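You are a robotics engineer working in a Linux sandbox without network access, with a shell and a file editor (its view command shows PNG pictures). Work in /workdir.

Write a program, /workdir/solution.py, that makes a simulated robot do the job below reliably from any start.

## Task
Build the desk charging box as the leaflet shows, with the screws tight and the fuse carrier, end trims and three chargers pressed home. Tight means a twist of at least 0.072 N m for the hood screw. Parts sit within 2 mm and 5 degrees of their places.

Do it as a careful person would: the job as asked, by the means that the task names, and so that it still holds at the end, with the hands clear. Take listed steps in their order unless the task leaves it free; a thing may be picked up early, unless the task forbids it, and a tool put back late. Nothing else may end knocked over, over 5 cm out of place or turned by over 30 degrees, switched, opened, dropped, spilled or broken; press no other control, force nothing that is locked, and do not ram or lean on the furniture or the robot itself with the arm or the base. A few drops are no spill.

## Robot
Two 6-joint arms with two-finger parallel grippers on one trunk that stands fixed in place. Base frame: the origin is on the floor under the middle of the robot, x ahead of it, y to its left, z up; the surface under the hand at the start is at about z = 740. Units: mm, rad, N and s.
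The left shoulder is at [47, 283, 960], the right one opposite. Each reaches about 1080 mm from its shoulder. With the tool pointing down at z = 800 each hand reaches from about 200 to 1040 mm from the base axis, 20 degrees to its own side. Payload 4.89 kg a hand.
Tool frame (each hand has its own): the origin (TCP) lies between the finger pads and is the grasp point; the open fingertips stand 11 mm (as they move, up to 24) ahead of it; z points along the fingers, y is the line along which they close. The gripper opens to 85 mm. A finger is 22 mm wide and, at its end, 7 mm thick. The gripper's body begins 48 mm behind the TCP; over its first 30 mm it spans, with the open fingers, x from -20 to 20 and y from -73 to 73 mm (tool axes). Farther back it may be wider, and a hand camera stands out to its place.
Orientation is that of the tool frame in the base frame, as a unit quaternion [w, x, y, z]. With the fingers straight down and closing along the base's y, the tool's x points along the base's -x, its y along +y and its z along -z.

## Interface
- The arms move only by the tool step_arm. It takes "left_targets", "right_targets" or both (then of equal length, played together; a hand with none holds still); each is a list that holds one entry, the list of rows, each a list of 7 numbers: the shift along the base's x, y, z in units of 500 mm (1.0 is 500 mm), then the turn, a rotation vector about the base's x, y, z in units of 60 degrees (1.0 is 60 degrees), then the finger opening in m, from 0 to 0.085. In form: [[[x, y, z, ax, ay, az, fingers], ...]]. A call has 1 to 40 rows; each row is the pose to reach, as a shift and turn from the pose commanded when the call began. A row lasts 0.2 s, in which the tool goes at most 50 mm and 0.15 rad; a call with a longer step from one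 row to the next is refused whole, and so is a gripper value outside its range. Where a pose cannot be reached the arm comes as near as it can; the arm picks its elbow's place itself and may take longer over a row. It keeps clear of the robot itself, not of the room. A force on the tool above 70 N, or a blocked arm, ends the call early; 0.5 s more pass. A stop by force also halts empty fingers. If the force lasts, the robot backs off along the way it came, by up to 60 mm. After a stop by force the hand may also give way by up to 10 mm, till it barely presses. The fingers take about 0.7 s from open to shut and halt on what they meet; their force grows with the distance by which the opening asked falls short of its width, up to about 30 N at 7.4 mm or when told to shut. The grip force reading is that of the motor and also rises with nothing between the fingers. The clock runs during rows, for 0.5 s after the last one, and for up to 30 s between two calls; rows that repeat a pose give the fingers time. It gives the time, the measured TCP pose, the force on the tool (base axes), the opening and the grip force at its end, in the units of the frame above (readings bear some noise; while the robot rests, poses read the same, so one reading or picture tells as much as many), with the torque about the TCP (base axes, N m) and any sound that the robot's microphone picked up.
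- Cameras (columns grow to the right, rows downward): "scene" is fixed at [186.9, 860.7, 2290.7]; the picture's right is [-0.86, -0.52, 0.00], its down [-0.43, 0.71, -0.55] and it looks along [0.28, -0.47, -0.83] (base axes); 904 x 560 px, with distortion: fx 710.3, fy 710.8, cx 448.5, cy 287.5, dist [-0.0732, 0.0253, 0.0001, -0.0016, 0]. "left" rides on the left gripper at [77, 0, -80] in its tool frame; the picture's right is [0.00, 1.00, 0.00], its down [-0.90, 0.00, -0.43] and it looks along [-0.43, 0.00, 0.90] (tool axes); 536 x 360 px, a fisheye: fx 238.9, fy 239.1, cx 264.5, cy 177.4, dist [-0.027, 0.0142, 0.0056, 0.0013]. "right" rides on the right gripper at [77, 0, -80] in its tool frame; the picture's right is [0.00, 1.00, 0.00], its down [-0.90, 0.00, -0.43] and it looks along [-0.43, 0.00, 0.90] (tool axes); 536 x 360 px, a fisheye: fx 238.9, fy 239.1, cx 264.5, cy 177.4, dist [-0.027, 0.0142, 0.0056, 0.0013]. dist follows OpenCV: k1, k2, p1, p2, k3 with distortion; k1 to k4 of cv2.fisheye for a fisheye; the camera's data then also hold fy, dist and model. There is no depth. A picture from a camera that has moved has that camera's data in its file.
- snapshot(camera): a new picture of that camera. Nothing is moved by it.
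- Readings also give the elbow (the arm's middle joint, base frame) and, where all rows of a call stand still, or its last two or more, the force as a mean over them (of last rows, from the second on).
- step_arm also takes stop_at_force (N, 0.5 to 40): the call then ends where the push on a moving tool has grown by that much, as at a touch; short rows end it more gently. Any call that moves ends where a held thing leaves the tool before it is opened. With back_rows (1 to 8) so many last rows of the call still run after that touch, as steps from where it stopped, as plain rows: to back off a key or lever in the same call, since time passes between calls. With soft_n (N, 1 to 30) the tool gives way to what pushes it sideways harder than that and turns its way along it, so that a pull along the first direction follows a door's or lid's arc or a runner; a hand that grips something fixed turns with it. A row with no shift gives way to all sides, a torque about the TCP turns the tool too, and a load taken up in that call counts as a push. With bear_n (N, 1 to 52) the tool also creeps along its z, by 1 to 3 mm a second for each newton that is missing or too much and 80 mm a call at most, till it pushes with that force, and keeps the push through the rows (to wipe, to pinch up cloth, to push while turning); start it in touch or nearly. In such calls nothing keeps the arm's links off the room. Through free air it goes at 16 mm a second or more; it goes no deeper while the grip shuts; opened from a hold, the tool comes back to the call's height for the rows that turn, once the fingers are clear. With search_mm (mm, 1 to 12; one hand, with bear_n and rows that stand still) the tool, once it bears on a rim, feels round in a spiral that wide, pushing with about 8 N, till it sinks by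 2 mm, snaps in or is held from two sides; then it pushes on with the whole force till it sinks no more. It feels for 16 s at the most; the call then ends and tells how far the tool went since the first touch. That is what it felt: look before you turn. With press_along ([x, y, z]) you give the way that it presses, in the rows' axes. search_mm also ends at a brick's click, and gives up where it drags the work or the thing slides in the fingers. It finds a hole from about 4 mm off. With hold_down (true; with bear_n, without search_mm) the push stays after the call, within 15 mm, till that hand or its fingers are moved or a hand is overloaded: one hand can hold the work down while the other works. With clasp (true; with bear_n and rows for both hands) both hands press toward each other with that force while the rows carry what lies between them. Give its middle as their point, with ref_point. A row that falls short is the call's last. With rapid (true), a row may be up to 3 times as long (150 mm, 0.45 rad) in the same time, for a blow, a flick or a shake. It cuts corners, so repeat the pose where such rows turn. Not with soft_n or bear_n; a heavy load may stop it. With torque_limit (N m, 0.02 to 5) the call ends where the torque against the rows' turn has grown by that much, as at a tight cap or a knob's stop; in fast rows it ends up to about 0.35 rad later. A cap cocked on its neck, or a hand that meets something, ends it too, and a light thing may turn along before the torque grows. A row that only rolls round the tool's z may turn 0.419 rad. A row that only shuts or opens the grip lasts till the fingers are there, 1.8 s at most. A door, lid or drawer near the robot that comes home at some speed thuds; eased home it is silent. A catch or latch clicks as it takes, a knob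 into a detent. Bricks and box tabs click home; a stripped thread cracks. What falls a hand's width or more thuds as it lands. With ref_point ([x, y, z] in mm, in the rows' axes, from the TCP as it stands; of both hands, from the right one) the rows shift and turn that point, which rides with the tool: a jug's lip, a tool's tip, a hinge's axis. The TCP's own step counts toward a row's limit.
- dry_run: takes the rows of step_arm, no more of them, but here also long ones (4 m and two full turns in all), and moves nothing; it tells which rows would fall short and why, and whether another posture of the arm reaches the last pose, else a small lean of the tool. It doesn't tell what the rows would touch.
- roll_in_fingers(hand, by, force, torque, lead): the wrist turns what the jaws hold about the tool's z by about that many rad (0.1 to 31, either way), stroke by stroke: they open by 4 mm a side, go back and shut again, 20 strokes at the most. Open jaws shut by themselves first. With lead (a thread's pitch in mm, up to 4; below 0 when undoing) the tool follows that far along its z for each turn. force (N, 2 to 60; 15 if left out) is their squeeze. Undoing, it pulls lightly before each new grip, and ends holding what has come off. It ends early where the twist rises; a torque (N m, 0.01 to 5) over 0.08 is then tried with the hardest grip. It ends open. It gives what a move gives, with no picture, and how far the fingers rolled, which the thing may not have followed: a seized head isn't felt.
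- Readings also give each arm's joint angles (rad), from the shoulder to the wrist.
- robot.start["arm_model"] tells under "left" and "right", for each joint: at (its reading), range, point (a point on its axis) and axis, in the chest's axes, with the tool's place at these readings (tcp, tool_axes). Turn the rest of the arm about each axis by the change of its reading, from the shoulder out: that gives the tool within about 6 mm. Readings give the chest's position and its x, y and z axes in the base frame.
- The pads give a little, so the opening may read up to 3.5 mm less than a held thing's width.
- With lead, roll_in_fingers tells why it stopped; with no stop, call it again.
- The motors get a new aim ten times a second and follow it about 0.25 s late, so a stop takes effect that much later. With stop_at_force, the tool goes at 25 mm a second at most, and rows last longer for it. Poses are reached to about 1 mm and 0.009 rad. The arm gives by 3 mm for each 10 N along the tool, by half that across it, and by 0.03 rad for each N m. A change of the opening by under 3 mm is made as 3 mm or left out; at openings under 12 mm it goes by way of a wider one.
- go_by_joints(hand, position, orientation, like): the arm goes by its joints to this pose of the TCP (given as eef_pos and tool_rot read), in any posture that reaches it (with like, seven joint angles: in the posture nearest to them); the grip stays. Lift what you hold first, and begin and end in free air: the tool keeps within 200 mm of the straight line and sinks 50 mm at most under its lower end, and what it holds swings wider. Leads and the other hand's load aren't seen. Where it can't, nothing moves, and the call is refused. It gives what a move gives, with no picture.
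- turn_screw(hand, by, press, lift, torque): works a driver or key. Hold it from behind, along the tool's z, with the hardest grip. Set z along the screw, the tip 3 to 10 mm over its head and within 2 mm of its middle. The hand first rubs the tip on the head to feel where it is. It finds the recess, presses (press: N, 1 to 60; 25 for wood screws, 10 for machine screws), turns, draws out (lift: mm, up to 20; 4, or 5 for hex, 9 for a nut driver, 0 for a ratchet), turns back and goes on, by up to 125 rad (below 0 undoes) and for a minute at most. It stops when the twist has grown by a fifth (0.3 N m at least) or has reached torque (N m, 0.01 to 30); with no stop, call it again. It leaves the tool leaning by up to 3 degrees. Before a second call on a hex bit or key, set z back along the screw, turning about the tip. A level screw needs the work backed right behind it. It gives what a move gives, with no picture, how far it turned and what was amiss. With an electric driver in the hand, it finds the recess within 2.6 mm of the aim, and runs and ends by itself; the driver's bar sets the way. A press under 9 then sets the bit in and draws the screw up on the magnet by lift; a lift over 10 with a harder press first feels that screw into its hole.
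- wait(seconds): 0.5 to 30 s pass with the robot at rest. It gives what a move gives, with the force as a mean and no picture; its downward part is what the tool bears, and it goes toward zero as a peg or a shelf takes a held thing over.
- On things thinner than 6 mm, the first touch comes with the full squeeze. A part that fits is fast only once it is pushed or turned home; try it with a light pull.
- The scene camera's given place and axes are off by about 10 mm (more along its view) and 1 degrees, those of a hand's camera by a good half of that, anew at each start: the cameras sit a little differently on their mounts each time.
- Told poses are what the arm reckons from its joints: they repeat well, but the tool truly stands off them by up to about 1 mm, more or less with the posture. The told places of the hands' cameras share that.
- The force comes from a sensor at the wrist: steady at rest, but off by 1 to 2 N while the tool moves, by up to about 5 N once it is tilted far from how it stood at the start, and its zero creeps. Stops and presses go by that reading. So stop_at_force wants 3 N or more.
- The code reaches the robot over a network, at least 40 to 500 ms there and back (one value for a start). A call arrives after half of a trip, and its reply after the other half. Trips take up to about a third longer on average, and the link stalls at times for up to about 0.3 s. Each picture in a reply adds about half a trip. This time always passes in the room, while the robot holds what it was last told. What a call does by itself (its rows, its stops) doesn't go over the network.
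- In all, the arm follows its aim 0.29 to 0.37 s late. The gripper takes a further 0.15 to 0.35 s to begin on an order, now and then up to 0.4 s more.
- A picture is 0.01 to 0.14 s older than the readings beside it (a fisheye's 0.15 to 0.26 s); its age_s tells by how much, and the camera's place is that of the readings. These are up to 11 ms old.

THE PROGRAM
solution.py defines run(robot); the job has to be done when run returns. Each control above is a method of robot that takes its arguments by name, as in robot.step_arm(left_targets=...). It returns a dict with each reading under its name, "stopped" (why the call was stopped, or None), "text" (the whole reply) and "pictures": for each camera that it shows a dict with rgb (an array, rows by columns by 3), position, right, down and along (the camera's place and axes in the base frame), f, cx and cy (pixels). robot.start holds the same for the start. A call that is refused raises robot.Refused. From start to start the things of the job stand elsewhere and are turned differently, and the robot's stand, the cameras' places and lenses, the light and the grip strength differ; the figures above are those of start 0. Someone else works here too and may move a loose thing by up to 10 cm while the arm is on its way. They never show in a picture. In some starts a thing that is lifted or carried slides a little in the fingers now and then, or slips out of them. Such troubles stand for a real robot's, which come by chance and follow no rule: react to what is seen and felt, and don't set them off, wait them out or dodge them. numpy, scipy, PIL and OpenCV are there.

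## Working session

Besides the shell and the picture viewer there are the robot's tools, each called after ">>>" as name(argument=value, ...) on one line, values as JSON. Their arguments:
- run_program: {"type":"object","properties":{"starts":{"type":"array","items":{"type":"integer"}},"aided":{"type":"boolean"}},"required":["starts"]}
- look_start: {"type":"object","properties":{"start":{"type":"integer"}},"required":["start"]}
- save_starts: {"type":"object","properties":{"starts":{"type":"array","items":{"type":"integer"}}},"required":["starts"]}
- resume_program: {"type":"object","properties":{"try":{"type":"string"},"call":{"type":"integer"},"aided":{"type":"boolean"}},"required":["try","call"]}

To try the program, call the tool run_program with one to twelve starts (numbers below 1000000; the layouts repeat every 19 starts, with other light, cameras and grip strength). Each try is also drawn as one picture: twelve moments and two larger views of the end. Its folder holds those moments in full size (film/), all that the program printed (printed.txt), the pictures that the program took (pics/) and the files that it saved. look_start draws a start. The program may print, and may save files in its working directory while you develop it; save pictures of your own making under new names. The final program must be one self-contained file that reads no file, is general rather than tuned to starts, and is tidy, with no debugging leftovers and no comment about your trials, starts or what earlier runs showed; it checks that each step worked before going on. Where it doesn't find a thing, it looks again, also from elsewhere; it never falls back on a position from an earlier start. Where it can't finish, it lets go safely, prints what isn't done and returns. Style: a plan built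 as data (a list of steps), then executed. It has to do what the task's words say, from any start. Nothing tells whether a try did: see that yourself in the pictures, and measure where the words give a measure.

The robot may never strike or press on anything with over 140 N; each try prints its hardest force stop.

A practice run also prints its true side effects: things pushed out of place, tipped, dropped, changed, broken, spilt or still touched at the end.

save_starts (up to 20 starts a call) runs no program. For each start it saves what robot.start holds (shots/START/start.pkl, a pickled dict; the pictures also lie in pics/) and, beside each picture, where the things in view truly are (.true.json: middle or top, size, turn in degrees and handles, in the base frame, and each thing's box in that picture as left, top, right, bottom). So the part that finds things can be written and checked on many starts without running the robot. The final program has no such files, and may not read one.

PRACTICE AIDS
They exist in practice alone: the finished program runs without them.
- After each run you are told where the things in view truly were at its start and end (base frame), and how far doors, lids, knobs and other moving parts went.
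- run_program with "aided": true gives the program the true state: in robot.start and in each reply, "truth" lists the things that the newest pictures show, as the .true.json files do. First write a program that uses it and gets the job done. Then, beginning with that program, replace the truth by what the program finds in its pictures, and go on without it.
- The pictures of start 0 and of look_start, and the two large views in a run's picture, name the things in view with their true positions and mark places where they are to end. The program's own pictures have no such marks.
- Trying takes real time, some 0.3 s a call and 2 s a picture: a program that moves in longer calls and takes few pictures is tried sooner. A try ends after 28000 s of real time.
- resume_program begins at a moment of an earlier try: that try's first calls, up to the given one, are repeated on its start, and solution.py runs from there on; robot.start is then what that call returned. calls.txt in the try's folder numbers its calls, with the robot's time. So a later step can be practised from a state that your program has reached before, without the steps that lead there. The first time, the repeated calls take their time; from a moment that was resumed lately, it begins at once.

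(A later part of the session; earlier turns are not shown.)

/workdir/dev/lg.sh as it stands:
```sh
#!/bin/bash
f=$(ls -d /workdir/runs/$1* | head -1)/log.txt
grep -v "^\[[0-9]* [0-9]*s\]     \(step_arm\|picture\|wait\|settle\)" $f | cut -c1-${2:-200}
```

```bash
cd /workdir; dev/lg.sh 023 160; grep settle runs/023*/log.txt | sed 's/.*settle//' | tr -d '\n'
```

```text
[537 106s] examine screw 0.97 [ 543.9 -299.2  742. ] y150.2 t78.0
[537 106s] take screw left 4.1 [-24.7   0.    0. ] y-0.0 t102.0 7.0
[541 115s]   confirm 0.94 [-0.22 -0.44 -0.63] [ 0.3 -0.2 -0.1]
[547 124s]   in hand 0.94 [0.13 0.14 0.59] [-0.2 -0.6  0. ]
[547 124s] hand over to 8.8 [ 0.   3.5 36.3] y-90.0 t180.0 at [603.8   4.2 994.3] y-153.9 t44.6
[549 129s]   in hand 0.91 [ 0.13  0.12 -0.09] [ 0.2 -0.9 -0. ]
[555 139s]   taker sees 0.91 [ 1.18 -0.43  0.24] [-0.7 -0.5  0.1]
[564 153s]   in hand 0.87 [-0.03  0.49  0.08] [ 0.4 -0.1  0. ]
[567 162s]   in hand 0.93 [ 0.07 -0.5  -0.02] [-0.1  0.2  0. ]
[567 163s]   box 0.76 [ 0.82 -0.43  0.01] [ 0.  -0.   0.1]
[567 163s]   hole [-0.1 -1.2 -0. ]
[569 167s]   probe [ 0.3  0.2 -0.5]
[572 171s]   in hand 0.93 [-0.01 -1.01  0.08] [-1.4  0.  -0. ]
[572 171s]   hole [ 0.2 -0.2 -0. ]
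[575 176s]   touch [ 0.5 -0.2  0.1]
[578 180s]   in hand 0.92 [-0.    0.29 -0.01] [ 0.4  0.  -0. ]
[578 180s]   hole [-0.2  0.  -0. ]
[582 188s]   touch [ 0.3 -0.3 -3.1]
[583 197s]   wiggled [ 0.5 -0.3 -3.2] [-1.2 -0.8  5. ]
[584 206s]   wiggled [ 0.6 -0.3 -3.2] [-1.4  0.4  6.7]
[585 213s]   wiggled [ 0.2 -0.4 -3.2] [-0.8 -0.1  4.4]
[588 218s]   in hand 0.92 [-0.01 -0.49  0.04] [-0.8  0.1 -0. ]
[588 218s]   hole [ 0.2 -0.   0. ]
[592 226s]   touch [ 0.1 -0.  -2.9]
[593 234s]   wiggled [ 0.2  0.3 -3. ] [-1.3 -0.5  3.9]
[594 241s]   wiggled [ 0.3  0.2 -3. ] [-1.2 -0.3  4.4]
[595 249s]   wiggled [ 0.1  0.2 -3. ] [-1.  -1.2  4.3]
[598 253s]   in hand 0.92 [ 0.02  0.38 -0.01] [0.6 0.  0. ]
[598 253s]   hole [0. 0. 0.]
[602 262s]   touch [-0.3  0.3 -6.6]
[603 270s]   wiggled [ 0.7  0.1 -6.7] [-1.3  1.3  7. ]
[604 278s]   wiggled [ 0.6 -0.  -6.7] [-0.5  1.5  4.1]
[605 286s]   wiggled [ 0.6  0.1 -6.8] [-0.1 -0.3  5.7]
[608 291s] DONE [([690.0, -282.0, 760.0], 0), ([689.0, -316.0, 760.0], 0), ([689.0, -350.0, 760.0], 0), ([674.0, -175.0, 788.0], 0)]
[608 291s] snap 608 {}
[613 297s] examine screw 0.95 [ 688.3 -281.4  751.5] y-8.7 t6.6
[613 298s] take screw right 8.8 [-0.  -3.5 36.3] y-90.0 t180.0 7.0
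[615 301s]   confirm 0.92 [ 0.04 -0.35 -0.06] [ 0.  -0.1 -0.3]
[620 309s]   in hand 0.93 [ 0.48  0.63 -0.07] [ 0.8 -0.5 -0. ]
[622 314s]   in hand 0.78 [0.21 0.44 0.14] [-0.7 -0.1  0. ]
[622 315s]   box 0.74 [ 0.75 -0.08  0.04] [ 0.  -0.  -0.1]
[622 315s]   hole [-0.1 -1.2 -0. ]
[624 320s]   probe [-0.3  0.7 -0.8]
[627 323s]   in hand 0.83 [ 0.   -2.17  0.1 ] [-1.7 -0.1  0. ]
[627 323s]   hole None
[629 326s]   touch [ 0.1  0.6 -3. ]
[630 333s]   wiggled [ 0.2  0.3 -3.1] [-1.7 -0.9  4.2]
[631 338s]   wiggled [-0.   0.1 -3.1] [-1.3 -0.8  4.7]
[632 345s]   wiggled [ 0.1  0.1 -3.2] [-2.4 -0.4  4.5]
[635 349s]   in hand 0.84 [-0.06  0.55  0.05] [ 0.4 -0.   0. ]
[635 349s]   hole [0. 0. 0.]
[639 355s]   touch [ 0.5 -0.3 -3. ]
[640 360s]   wiggled [ 0.5  0.4 -3.1] [0.1 0.5 4.2]
[641 365s]   wiggled [ 0.7  0.  -3.1] [-1.1 -0.3  4. ]
[642 371s]   wiggled [ 0.7  0.  -3.2] [0.2 0.4 5.9]
[645 374s]   in hand 0.82 [-0.04 -0.01  0.03] [0.3 0.  0. ]
[645 374s]   hole [ 0.2 -0.   0. ]
[648 380s]   touch [-0.6  0.3 -6.7]
[649 386s]   wiggled [-0.  -0.1 -6.7] [0.1 1.2 3.6]
[650 392s]   wiggled [ 0.2 -0.1 -6.7] [0.1 1.1 3.4]
[651 398s]   wiggled [ 0.2 -0.1 -6.8] [-0.1  0.4  3.5]
[654 400s] DONE [([645.0, -173.0, 788.0], 0), ([689.0, -316.0, 760.0], 0), ([689.0, -350.0, 760.0], 0), ([674.0, -175.0, 788.0], 0)]
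[654 400s] snap 654 {}
[659 406s] examine screw 0.91 [ 686.5 -313.4  751.6] y-37.0 t16.8
[659 406s] take screw right 8.8 [-3.5  0.  36.3] y-0.0 t180.0 7.0
[661 408s]   confirm 0.92 [-0.17 -0.14 -0.08] [-0.   0.   0.1]
[666 414s]   in hand 0.91 [0.11 0.03 0.08] [-0.1 -3.1 -0. ]
[669 419s]   in hand 0.93 [ 0.91 -0.03  0.11] [ 0.  -2.8 -0. ]
[669 419s]   box 0.75 [ 0.37  0.67 -0.05] [0.  0.  0.2]
[669 419s]   hole [-0.3 -1.2 -0. ]
[671 423s]   probe [ 0.5 -0.2 -0.7]
[674 426s]   in hand 0.92 [1.32 0.03 0.04] [ 0.1 -2.4 -0. ]
[674 426s]   hole [ 0.2 -0.2 -0. ]
[677 431s]   touch [-0.1  0.5 -6.8]
[678 437s]   wiggled [ 0.6  0.3 -7.2] [0.9 2.  3.8]
[679 442s]   wiggled [ 0.6  0.3 -7.2] [1.4 1.3 3.5]
[680 449s]   wiggled [ 0.7  0.2 -7.3] [0.9 1.9 3.6]
[683 452s] DONE [([644.0, -174.0, 788.0], 0), ([699.0, 161.0, 788.0], 0), ([689.0, -350.0, 760.0], 0), ([674.0, -176.0, 788.0], 0)]
[683 452s] snap 683 {}
[688 460s] examine screw 0.92 [ 685.9 -347.7  751.6] y-31.1 t16.5
[688 461s] take screw right 8.8 [-3.5  0.  36.3] y180.0 t180.0 7.0
[691 465s]   confirm 0.92 [ 0.11 -0.17 -0.06] [-0.   0.   0.1]
[696 470s]   in hand 0.86 [ 1.02 -0.18  0.1 ] [-0.  -1.2 -0. ]
[698 474s]   in hand 0.71 [ 0.8  -0.12 -0.07] [ 0.1 -2.9  0. ]
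[698 475s]   box 0.69 [ 0.58 -0.26 -0.05] [-0.  0. -0.]
[698 475s]   hole [ 0.1 -1.  -0. ]
[700 478s]   probe [ 0.1 -0.1 -0.6]
[703 481s]   in hand 0.85 [-0.26 -0.06 -0.05] [ 0.1 -2.7  0. ]
[703 481s]   hole None
[707 487s]   touch [ 0.3  0.  -3.5]
[708 492s]   wiggled [-0.3  0.2 -7.4] [0.7 1.3 2. ]
[711 495s] DONE [([644.0, -173.0, 788.0], 0), ([697.0, 161.0, 788.0], 0), ([667.0, 164.0, 788.0], 0), ([674.0, -176.0, 788.0], 0)]
[711 495s] snap 711 {}
[711 495s] snap 711 {}
 [-0.3 -0.1 -0.4] [0.  0.7 0.1] [-0.1 -0.8 -0.3] [0.5 0.8 0.2] [-1.   0.   4.7] [-0.1  0.4  0.2] [ 0.3 -0.1 -0.1] [0.1 0.5 5. ] [ 0.1 -0.6  0.2] [-0.7  0.5  0.3] [-0.6  0.4  4.8] [ 0.9 -0.   0.6] [ 0.2 -0.3 -0.5] [ 0.  -0.   5.2] [ 0.1  0.3 -0.2] [-0.5 -0.7 -0. ] [ 0.  -0.4  0.5] [-1.  -0.1  5.5] [ 0.2  0.3 -0. ] [ 0.2 -0.1  4.8] [ 0.6 -0.2  0.4] [-0.5  0.3  0.4] [0.1 0.5 5.3] [-0.3  0.3 -0.1] [-0.2  0.1  0.4] [-0.1  0.2  0. ] [0.3 0.7 4.5] [-0.   0.1  0.8] [-0.1 -0.  -0.4] [ 0.1 -0.4 -0.1] [-1.3 -0.4  4.6] [-0.6  0.1  0.4] [ 0.1  0.6 -0. ]
```

```bash
cd /workdir; ls; wc -l src/* dev/*; cat dev/build.sh dev/hooks.py
```

```text
dev
pics
runs
shots
solution.py
src
start0
    179 src/a_geometry.py
    125 src/b_shape.py
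     82 src/c_parts.py
    119 src/d_camera.py
    369 src/e_fit.py
    100 src/f_screws.py
    147 src/g_arm.py
    103 src/h_grasps.py
    189 src/i_cell.py
     81 src/j_eyes.py
    262 src/k_hands.py
    128 src/m_fitter.py
     44 dev/ba.py
      7 dev/build.sh
     35 dev/camlib.py
   4305 dev/col.pkl
     35 dev/col.py
     81 dev/e1.py
     70 dev/e1base.py
     14 dev/e2.py
     23 dev/e3.py
     29 dev/grip_S.pkl
     20 dev/grip_x.pkl
     98 dev/gripfit.py
     16 dev/gripscan.py
     52 dev/hooks.py
      3 dev/lg.sh
     73 dev/lib.py
     26 dev/m1.py
     41 dev/m2.py
     33 dev/m3.py
     22 dev/m4.py
     26 dev/ortho.py
     28 dev/parfit.py
     12 dev/s175.pkl
     17 dev/sheet.py
      9 dev/t1.py
     16 dev/t_search.py
     23 dev/x1.py
     52 dev/x2.py
     11 dev/x3.py
     49 dev/xbase.py
   7154 total
#!/bin/bash
# build.sh [extra dev files... | state.pkl]  -> solution.py
cd /workdir; cat src/*.py > solution.py
for f in "$@"; do
  if [[ $f == *.pkl ]]; then echo "_STATE = '$(base64 -w0 $f)'" >> solution.py; else cat $f >> solution.py; fi
done
python3 -c "import ast;ast.parse(open('/workdir/solution.py').read())" && wc -l solution.py


# ======== dev hooks
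import time as _time, pickle as _pickle, traceback as _tb, os as _os
np.set_printoptions(suppress=True, linewidth=200, precision=2)
_T0 = _time.time(); _N = [0, 0]; _LOG = open('log.txt', 'w'); _TRUTH = {}
def log(*a):
    print('[%d %.0fs]' % (_N[0], _time.time() - _T0), *a, file=_LOG, flush=True)
def desc(T): return '%s y%.1f t%.1f' % (T[:3, 3].round(1), heading(T), tilt(T))
def rel(A, B):
    r = inverse(A) @ B; return '%s %s' % (r[:3, 3].round(2), np.degrees(rotation_vector(r)).round(1))
class _Spy:
    def __init__(s, r): s._r = r; s.start = r.start; s.Refused = r.Refused
    def __getattr__(s, k):
        f = getattr(s._r, k)
        def g(**kw):
            o = f(**kw); _N[0] += 1; s.last = o
            if o.get('truth'): s.truth = o['truth']
            if k == 'snapshot': return o
            h = kw.get('hand') or ('left' if 'left_targets' in kw else 'right' if 'right_targets' in kw else None)
            opt = {a: b for a, b in kw.items() if not a.endswith('_targets')}
            n = len(kw[h + '_targets'][0]) if k == 'step_arm' else ''
            extra = [l for l in o['text'].split('\n') if l and not l.startswith(('left_', 'right_', 'chest', 'time', 'truth')) and 'joints allow' not in l]
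            hs = [h] if h else ['left', 'right']
            log('   ', k, n, opt or '', *['%s %s F%s M%s w%s g%s' % (h[0], o[h + '_eef_pos'], o[h + '_wrist_force'], o[h + '_wrist_torque'], o[h + '_gripper_width'], o[h + '_grasp_force']) for h in hs if h + '_eef_pos' in o], 't', o.get('time'), ('STOP ' + str(o['stopped'])) if o['stopped'] else '', ' | '.join(extra)[:600])
            return o
        return g
_picture = Cell.picture
def _pic(self, arm):
    v = _picture(self, arm); v.n = _N[1]; _N[1] += 1
    p = dict(v.picture); p['rgb'] = None
    _pickle.dump(dict(pic=p, png=cv2.imencode('.png', v.picture['rgb'])[1], tool=v.tool, mount=arm.mount, white=arm.white, hand=arm.name, screens=vars(v.screens), opening=arm.opening,
        things=[(t.kind, t.place) for t in self.lying()], held=[(a.held.kind, a.tool @ inverse(a.grip)) for a in self.arms if a.held is not None], truth=getattr(self.robot, 'truth', None), call=_N[0]), open('w%03d.pkl' % v.n, 'wb'))
    log('    picture', v.n, arm.name)
    return v
Cell.picture = _pic
_STATE = None
def snap(c, **extra):
    idx = lambda t: None if t is None else c.things.index(t)
    d = dict(things=[{k: v for k, v in vars(t).items() if k != 'views'} for t in c.things], room=vars(c.room),
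        arms=[dict(mount=a.mount, white=a.white, asked=a.asked, held=idx(a.held), grip=a.grip, width=a.width) for a in c.arms],
        start={k: c.robot.start[k] for k in ('arm_model', 'chest position')}, extra=extra, call=_N[0],
        more={k: v for k, v in vars(c).items() if k not in ('robot', 'left', 'right', 'arms', 'things', 'room') and k in getattr(c, 'SAVED', ())})
    _pickle.dump(d, open('state_%04d.pkl' % _N[0], 'wb')); log('snap', _N[0], extra)
def restore(robot, cls):
    import base64
    d = _pickle.loads(base64.b64decode(_STATE)); robot.start = {**d['start'], **robot.start}; _N[0] = d['call']
    c = cls(robot); c.room = Boxes(**d['room']); c.things = [Thing(**t) for t in d['things']]; vars(c).update(d.get('more', {}))
    for a, s in zip(c.arms, d['arms']):
        vars(a).update(s); a.held = None if s['held'] is None else c.things[s['held']]
    c.extra = d['extra']
    return c
```

```bash
cd /workdir; cat src/a_geometry.py src/b_shape.py src/c_parts.py
```

```text
"""Builds the desk charging box with two arms and their hand cameras.

Lengths are in mm, forces in N, and poses are 4 x 4 matrices in the base frame unless a name says otherwise.
"""
import functools
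import itertools
from dataclasses import dataclass, field

import cv2
import numpy as np
from scipy import ndimage
from scipy.spatial.transform import Rotation

TABLE = 740.0
BOARD = 752.0
X, Y, Z = np.eye(3)


class Trouble(Exception):
    """A step did not work out."""


class NoWay(Trouble):
    """An arm has no clear way to its goal."""


# ---------------------------------------------------------------- geometry

def unit(v):
    v = np.asarray(v, float)
    return v / (np.linalg.norm(v, axis=-1, keepdims=True) + 1e-12)


def pose(rotation=None, position=(0, 0, 0)):
    result = np.eye(4)
    if rotation is not None:
        result[:3, :3] = rotation
    result[:3, 3] = position
    return result


def shift(x=0.0, y=0.0, z=0.0):
    return pose(None, (x, y, z))


def turn(axis, degrees):
    return pose(Rotation.from_rotvec(unit(axis) * np.radians(degrees)).as_matrix())


def inverse(frame):
    return pose(frame[:3, :3].T, -frame[:3, :3].T @ frame[:3, 3])


def carry(frame, points):
    return np.asarray(points, float) @ frame[:3, :3].T + frame[:3, 3]


def moved(frame, offset):
    return pose(frame[:3, :3], frame[:3, 3] + offset)


def twist(six):
    return pose(Rotation.from_rotvec(six[3:6]).as_matrix(), six[:3])


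def rotation_vector(frame):
    return Rotation.from_matrix(frame[:3, :3]).as_rotvec()


def gap(a, b):
    """Distance in mm and angle in degrees between two poses."""
    relative = inverse(a) @ b
    return np.linalg.norm(relative[:3, 3]), np.degrees(np.linalg.norm(rotation_vector(relative)))


def between(a, b, share):
    swing = Rotation.from_rotvec(share * rotation_vector(b @ inverse(a))).as_matrix()
    return pose(swing @ a[:3, :3], a[:3, 3] + share * (b[:3, 3] - a[:3, 3]))


def about(pivot, motion):
    """A motion given in the pivot's frame, as a motion in the base frame."""
    return pivot @ motion @ inverse(pivot)


def heading(frame):
    return np.degrees(np.arctan2(frame[1, 0], frame[0, 0]))


def tilt(frame):
    return np.degrees(np.arccos(np.clip(frame[2, 2], -1, 1)))


def flat(x, y, z, degrees):
    return shift(x, y, z) @ turn(Z, degrees)


def grid(*axes):
    return np.stack(np.meshgrid(*axes, indexing="ij"), -1)


DOWN = turn(Y, 180)


class Boxes:
    """A set of oriented boxes, used for lines of sight and for clearance."""

    def __init__(self, centres=(), axes=(), halves=()):
        self.centres = np.reshape(centres, (-1, 3)).astype(float)
        self.axes = np.reshape(axes, (-1, 3, 3)).astype(float)
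        self.halves = np.reshape(halves, (-1, 3)).astype(float)

    @classmethod
    def spanning(cls, spans):
        spans = np.array([span[:6] for span in spans], float).reshape(-1, 3, 2)
        return cls(spans.mean(2), np.tile(np.eye(3), (len(spans), 1, 1)), abs(spans[..., 1] - spans[..., 0]) / 2)

    @classmethod
    def union(cls, sets):
        sets = [cls(), *sets]
        return cls(*(np.concatenate([getattr(s, name) for s in sets]) for name in ("centres", "axes", "halves")))

    def __len__(self):
        return len(self.centres)

    def at(self, frame):
        return Boxes(carry(frame, self.centres), frame[:3, :3] @ self.axes, self.halves)

    def grown(self, margin):
        return Boxes(self.centres, self.axes, self.halves + margin)

    def only(self, chosen):
        return Boxes(self.centres[chosen], self.axes[chosen], self.halves[chosen])

    def corners(self):
        signs = np.array(list(itertools.product((-1, 1), repeat=3)))
        return self.centres[:, None] + np.einsum("bij,bkj->bki", self.axes, signs * self.halves[:, None])

    def distances(self, points):
        """Signed distance of each point from each box."""
        local = abs(np.einsum("pbi,bij->pbj", np.reshape(points, (-1, 1, 3)) - self.centres, self.axes)) - self.halves
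        return np.linalg.norm(np.maximum(local, 0), axis=2) + np.minimum(local.max(2), 0)

    def hide(self, eye, points):
        """Tells for each point whether a box lies between it and the eye."""
        hidden = np.zeros(len(points), bool)
        if not len(self) or not len(points):
            return hidden
        rays = (points - eye).astype(np.float32)
        directions = unit(rays)
        toward = self.centres - eye
        reach, radius = np.linalg.norm(toward, axis=1), np.linalg.norm(self.halves, axis=1)
        grazing = np.where(reach > radius, np.sqrt(np.maximum(reach ** 2 - radius ** 2, 0)), -np.inf)
        ray, box = np.nonzero(directions @ toward.T >= grazing)
        start = -np.einsum("bi,bij->bj", toward, self.axes)[box]
        step = np.einsum("ni,nij->nj", rays[ray], self.axes[box])
        step = 1 / np.where(abs(step) < 1e-9, 1e-9, step)
        middle, width = -start * step, self.halves[box] * abs(step)
        enter, leave = (middle - width).max(1), (middle + width).min(1)
        hidden[ray[(enter < leave) & (enter < 1) & (leave > 0)]] = True
        return hidden

    def clearance(self, other, enough=30.0):
        """A lower bound on the distance to the other boxes (negative where they overlap), from separating axes."""
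        if not len(self) or not len(other):
            return enough
        near = other.distances(self.centres) - np.linalg.norm(self.halves, axis=1)[:, None] < enough
        i, j = np.nonzero(near)
        if not len(i):
            return enough
        a, b = self.axes[i].transpose(0, 2, 1), other.axes[j].transpose(0, 2, 1)
        crossed = np.cross(a[:, :, None], b[:, None]).reshape(-1, 9, 3)
        length = np.linalg.norm(crossed, axis=2, keepdims=True)
        crossed = np.where(length > 0.05, crossed / np.maximum(length, 0.05), a[:, :1])
        normals = np.concatenate([a, b, crossed], 1)
        apart = abs(normals @ (other.centres[j] - self.centres[i])[..., None])
        apart -= abs(normals @ self.axes[i]) @ self.halves[i][..., None]
        apart -= abs(normals @ other.axes[j]) @ other.halves[j][..., None]
        return min(enough, apart[..., 0].max(1).min())


class Shape:
    """A part's look: coloured boxes, patches painted on them and round holes in faces that look up.

    A box is (x0, x1, y0, y1, z0, z1, colour), followed by the radius of its edges if these are rounded.
    """

    def __init__(self, solids, paints=(), rings=(), twins=(), spacing=1.5, bulk=None):
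        self.recipe = solids, paints, rings
        self.boxes = Boxes.spanning(solids)
        corners = self.boxes.corners().reshape(-1, 3)
        self.low, self.high = corners.min(0), corners.max(0)
        self.middle, self.radius = (self.low + self.high) / 2, np.linalg.norm(self.high - self.low) / 2
        self.bulk = self.boxes if bulk is None else Boxes.spanning(bulk)
        self.twins = [np.eye(4), *twins]
        self.spacing = spacing
        self.colours = sorted({item[6] for item in (*solids, *paints)})
        self.items = [(np.sort(np.reshape(item[:6], (3, 2))), 1 + self.colours.index(item[6]), index >= len(solids))
                      for index, item in enumerate((*solids, *paints))]
        self._trace_edges(rings)
        self._round_edges([solid for solid in solids if len(solid) > 7])
        self._cover_faces(rings)

    @classmethod
    def joined(cls, members):
        """One shape from several, each given with its offset."""
        solids, paints, rings = [], [], []
        for shape, offset in members:
            for pile, items in zip((solids, paints), shape.recipe):
                pile += [(*(np.array(item[:6]) + np.repeat(offset, 2)), *item[6:]) for item in items]
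            rings += [(*np.add(ring[:3], offset), ring[3]) for ring in shape.recipe[2]]
        return cls(solids, paints, rings, spacing=2.5)

    def _label(self, points):
        labels = np.zeros(points.shape[:-1], int)
        for span, colour, is_paint in self.items:
            inside = ((points > span[:, 0]) & (points < span[:, 1])).all(-1)
            labels[inside & (labels > 0) if is_paint else inside] = colour
        return labels

    @staticmethod
    def _steps(span, spacing):
        count = max(1, round((span[1] - span[0]) / spacing))
        return span[0] + (np.arange(count) + 0.5) * (span[1] - span[0]) / count

    def _trace_edges(self, rings):
        points, alongs, outs, marks = [], [], [], []
        for axis in range(3):
            u, v = np.eye(3)[(axis + 1) % 3], np.eye(3)[(axis + 2) % 3]
            around = np.array([u + v, v - u, -u - v, u - v])
            found = np.concatenate([
                grid(*[self._steps(span[k], self.spacing) if k == axis else span[k] for k in range(3)]).reshape(-1, 3)
                for span, _, _ in self.items])
            cell = np.where(np.arange(3) == axis, self.spacing, 0.01)
            found = found[np.unique(np.round(found / cell), axis=0, return_index=True)[1]]
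            labels = self._label(found[:, None] + 0.05 * around)
            filled = (labels > 0).sum(1)
            mixed = labels.max(1) != np.where(labels > 0, labels, 99).min(1)
            real = (filled % 2 == 1) | ((filled == 2) & mixed)
            points.append(found[real])
            alongs.append(np.tile(np.eye(3)[axis], (real.sum(), 1)))
            outs.append(unit((labels[real] == 0) @ around))
            marks.append(np.where(mixed, 2.0, np.where(filled == 3, 0.4, 1.0))[real])
        for x, y, z, radius in rings:
            angle = np.linspace(0, 2 * np.pi, 14, endpoint=False)
            spoke = np.stack([np.cos(angle), np.sin(angle), 0 * angle], 1)
            points.append((x, y, z) + radius * spoke)
            alongs.append(np.cross(Z, spoke))
            outs.append(np.tile(Z, (len(angle), 1)))
            marks.append(np.ones(len(angle)))
        self.points, self.alongs, self.outs, self.marks = map(np.concatenate, (points, alongs, outs, marks))

    def _round_edges(self, solids):
        self.radii = np.zeros(len(self.points))
        for solid in solids:
            box, radius = Boxes.spanning([solid]), solid[7]
            depth = box.halves[0] - abs(self.points - box.centres[0])
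            on_edge = ((abs(depth) < 0.01).sum(1) == 2) & (depth > -0.01).all(1)
            self.radii[on_edge] = radius
            self.marks[on_edge & (depth.max(1) < radius)] = 0

    def _cover_faces(self, rings):
        points, normals = [], []
        for (span, _, _), axis, side in itertools.product(self.items, range(3), range(2)):
            found = grid(*[span[k, side:side + 1] if k == axis else self._steps(span[k], 2.5 * self.spacing)
                           for k in range(3)]).reshape(-1, 3)
            points.append(found)
            normals.append(np.tile(np.eye(3)[axis] * (2 * side - 1), (len(found), 1)))
        points, normals = np.concatenate(points), np.concatenate(normals)
        labels = self._label(points - 0.05 * normals)
        bare = (labels > 0) & (self._label(points + 0.05 * normals) == 0)
        for x, y, z, radius in rings:
            bare &= np.linalg.norm(points - (x, y, z), axis=1) > radius + 1
        self.skin, self.normals, self.tints = points[bare], normals[bare], labels[bare] - 1

    def apart(self, a, b):
        """How far two poses of this shape are apart, as far as can be told."""
        return min((gap(a @ twin, b) for twin in self.twins), key=lambda pair: pair[0] + pair[1])


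def finger_reach(opening):
    """How far the fingertips stand ahead of the TCP."""
    return np.sqrt(57.5 ** 2 - (opening / 2 - 5.7) ** 2) - 33.0


def finger_boxes(opening):
    inner, tip = opening / 2, finger_reach(opening)
    spans = []
    for side in (-1, 1):
        spans += [(-11, 11, side * inner, side * (inner + 7.5), tip - 37.5, tip),
                  (-7.5, 7.5, side * (inner + 7.5), side * (inner + 13.6), tip - 42, tip - 8),
                  (-19.5, 19.5, side * inner, side * (inner + 15), tip - 62, tip - 39),
                  (-13.5, 13.5, side * (inner + 15), side * (inner + 32), tip - 62, tip - 44)]
    return Boxes.spanning(spans)


def gripper_boxes(opening):
    width = max(opening / 2 + 32, 56)
    return Boxes.union([finger_boxes(opening),
                        Boxes.spanning([(-20, 20, -width, width, -90, -48), (-38, 38, -45, 45, -160, -74)])])


def hand_boxes(opening):
    return Boxes.union([gripper_boxes(opening), Boxes.spanning([(38, 96, -20, 20, -116, -72)])])


# ---------------------------------------------------------------- the parts

HALF_TURN = turn(Z, 180)
BAYS = (-70, -18, 34, 86, 138)
POSTS = (-160, 178)
FUSE_BAY = -118.5
FLOOR = 8.0
LANES = {"green": 0.0, "brown": -12.5, "blue": 12.5}
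SIDES = (-1, 1)


def patch(x0, x1, y0, y1, z, colour):
    return x0, x1, y0, y1, z - 0.3, z, colour


def foot_shape():
    solids = [(-196, 196, -34, 34, 0, 8, "black", 2), (-195.5, -174.5, -17, 17, 8, 32.5, "black")]
    solids += [(-143, 166, side * 23.7, side * 25, 8, 14.7, "black") for side in SIDES]
    solids += [(x - 1.75, x + 1.75, -23.7, 23.7, 8, 14.7, "black") for x in (-141, -96, 164)]
    solids += [(x + 24.25, x + 27.75, side * near, side * far, 8, 14.7, "black")
               for x in BAYS[:4] for side in SIDES for near, far in ((3.5, 9), (16, 23.7))]
    solids += [(x - 7.8, x + 7.8, -22.8, 22.8, 8, 44, "black") for x in POSTS]
    return Shape(solids, [patch(14, 54, y - 2.2, y + 2.2, 8, colour) for colour, y in LANES.items()],
                 [(x, 15 * side, 44, 2.7) for x in POSTS for side in SIDES], spacing=2.5,
                 bulk=[*solids[:7], *[(x + 24.25, x + 27.75, -23.7, 23.7, 8, 14.7) for x in BAYS[:4]], *solids[-2:]])


def hood_shape():
    ribs = [-182, -135.5, -119.5, *[x - 9 + 21 * side for x in BAYS for side in SIDES], 182]
    solids = [(x0, x1, -21, 21, 36, 39, "grey") for x0, x1 in zip(ribs[::2], ribs[1::2])]
    for side in SIDES:
        solids += [(-182, 182, side * 26.5, side * 29, 0, 39, "grey"), (-182, 182, side * 21, side * 26.5, 36, 39, "grey"),
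                   (side * 179.5, side * 182, -26.5, 26.5, 0, 36, "grey"),
                   (-135.5, -119.5, side * 14.8, side * 21, 36, 39, "grey"),
                   (side * 166, side * 172, -3, 3, 39, 46, "grey", 2.9)]
    return Shape(solids, rings=[(169 * a, 15 * b, 39, 2.8) for a in SIDES for b in SIDES], spacing=2.5,
                 bulk=[(-182, 182, -29, 29, 0, 39), *[solid for solid in solids if len(solid) > 7]])


def module_shape(colour, extras=(), holes=(), twins=()):
    solids = [(-22.4, 22.4, -22.4, 22.4, 20, 36, colour), (-19.7, 19.7, -19.7, 19.7, 36, 41, colour), *extras]
    solids += [(-22.4, 22.4, side * 19.1, side * 22.4, 0, 20, colour) for side in SIDES]
    return Shape(solids, [patch(*hole, 41, "hole") for hole in holes], twins=twins)


def bar_shape(colour, height):
    return Shape([(-126.5, 126.5, -2.5, 2.5, 0, height, colour)], twins=[HALF_TURN], spacing=3)


PINS = ((-2.4, 2.4, 7, 15.8), (7.45, 14.75, -12.2, -7.4), (-14.75, -7.45, -12.2, -7.4))
SHAPES = {
    "foot": foot_shape(),
    "hood": hood_shape(),
    "green bar": bar_shape("green", 10),
    "brown bar": bar_shape("brown", 18),
    "blue bar": bar_shape("blue", 18),
    "fuse block": Shape([(-19, 19, -22.5, 22.5, 0, 26, "orange")], [patch(-6.5, 6.5, -13.5, 13.5, 26, "hole")],
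                        [(13 * side, y, 26, 2.6) for side in SIDES for y in (-13, 0, 13)], [HALF_TURN]),
    "fuse carrier": Shape([(-6, 6, -13, 13, 0, 29, "red", 2.5)],
                          [(6 * a, 5.7 * a, 5 * b, 11 * b, 1.5, 9, "steel") for a in SIDES for b in SIDES],
                          twins=[HALF_TURN], spacing=1),
    "switch": module_shape("black", [(-8, 8, -13, 13, 41, 45, "red")], twins=[HALF_TURN]),
    "socket": module_shape("white", holes=PINS),
    "usb": module_shape("blue", holes=[(2.8 * side, 15.1 * side, -2.6, 2.6) for side in SIDES], twins=[HALF_TURN]),
    "trim": Shape([(-11, 11, -28, 28, 0, 12, "black")], twins=[HALF_TURN]),
    "charger": Shape([(-21.5, 21.5, -22, 22, 20, 48, "white", 4),
                      *[(x0 + 0.4, x1 - 0.4, y0 + 0.4, y1 - 0.4, 0 if y0 > 0 else 3, 20, "brass") for x0, x1, y0, y1 in PINS]],
                     [patch(-6.4, 6.4, -14, -8.8, 48, "blue")]),
    "screw": Shape([(-2.1, 2.1, -2.1, 2.1, 0, 12, "brass", 2.05), (-4.3, 4.3, -4.3, 4.3, 12, 16, "brass", 4.25)],
                   rings=[(0, 0, 14, 4.3)], spacing=1),
    "driver": Shape([(-20.9, 20.9, -20.9, 20.9, 117.2, 225.7, "blue", 6.2), (-14, 14, -14, 14, 100, 117.2, "black", 13.9),
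                     (-31, -14, -4, 4, 104, 112, "red"), (14, 21, -4, 4, 104, 112, "green"),
                     (-3, 3, -3, 3, 14, 92, "steel", 2.95)],
                    [*[(-13, 13, 20.9 * side, 20.6 * side, 131, 195.2, "black") for side in SIDES],
                     patch(-5.1, 5.1, -1.2, 1.2, 225.7, "white"), patch(-1.2, 1.2, -5.1, 5.1, 225.7, "white")], spacing=2,
                    bulk=[(-21, 21, -21, 21, 117, 226), (-31, 21, -14, 14, 92, 117), (-3, 3, -3, 3, 5, 92)]),
    "stand": Shape([(-34, 34, -51, 51, 0, 70, "wood")], rings=[(0, 0, 70, 4)], twins=[HALF_TURN], spacing=2),
    "rack": Shape([(-12, 12, -63, 63, 0, 6.5, "wood")], twins=[HALF_TURN], spacing=2),
}
PARTS = [kind for kind in SHAPES if kind not in ("foot", "driver", "stand", "rack")]
```

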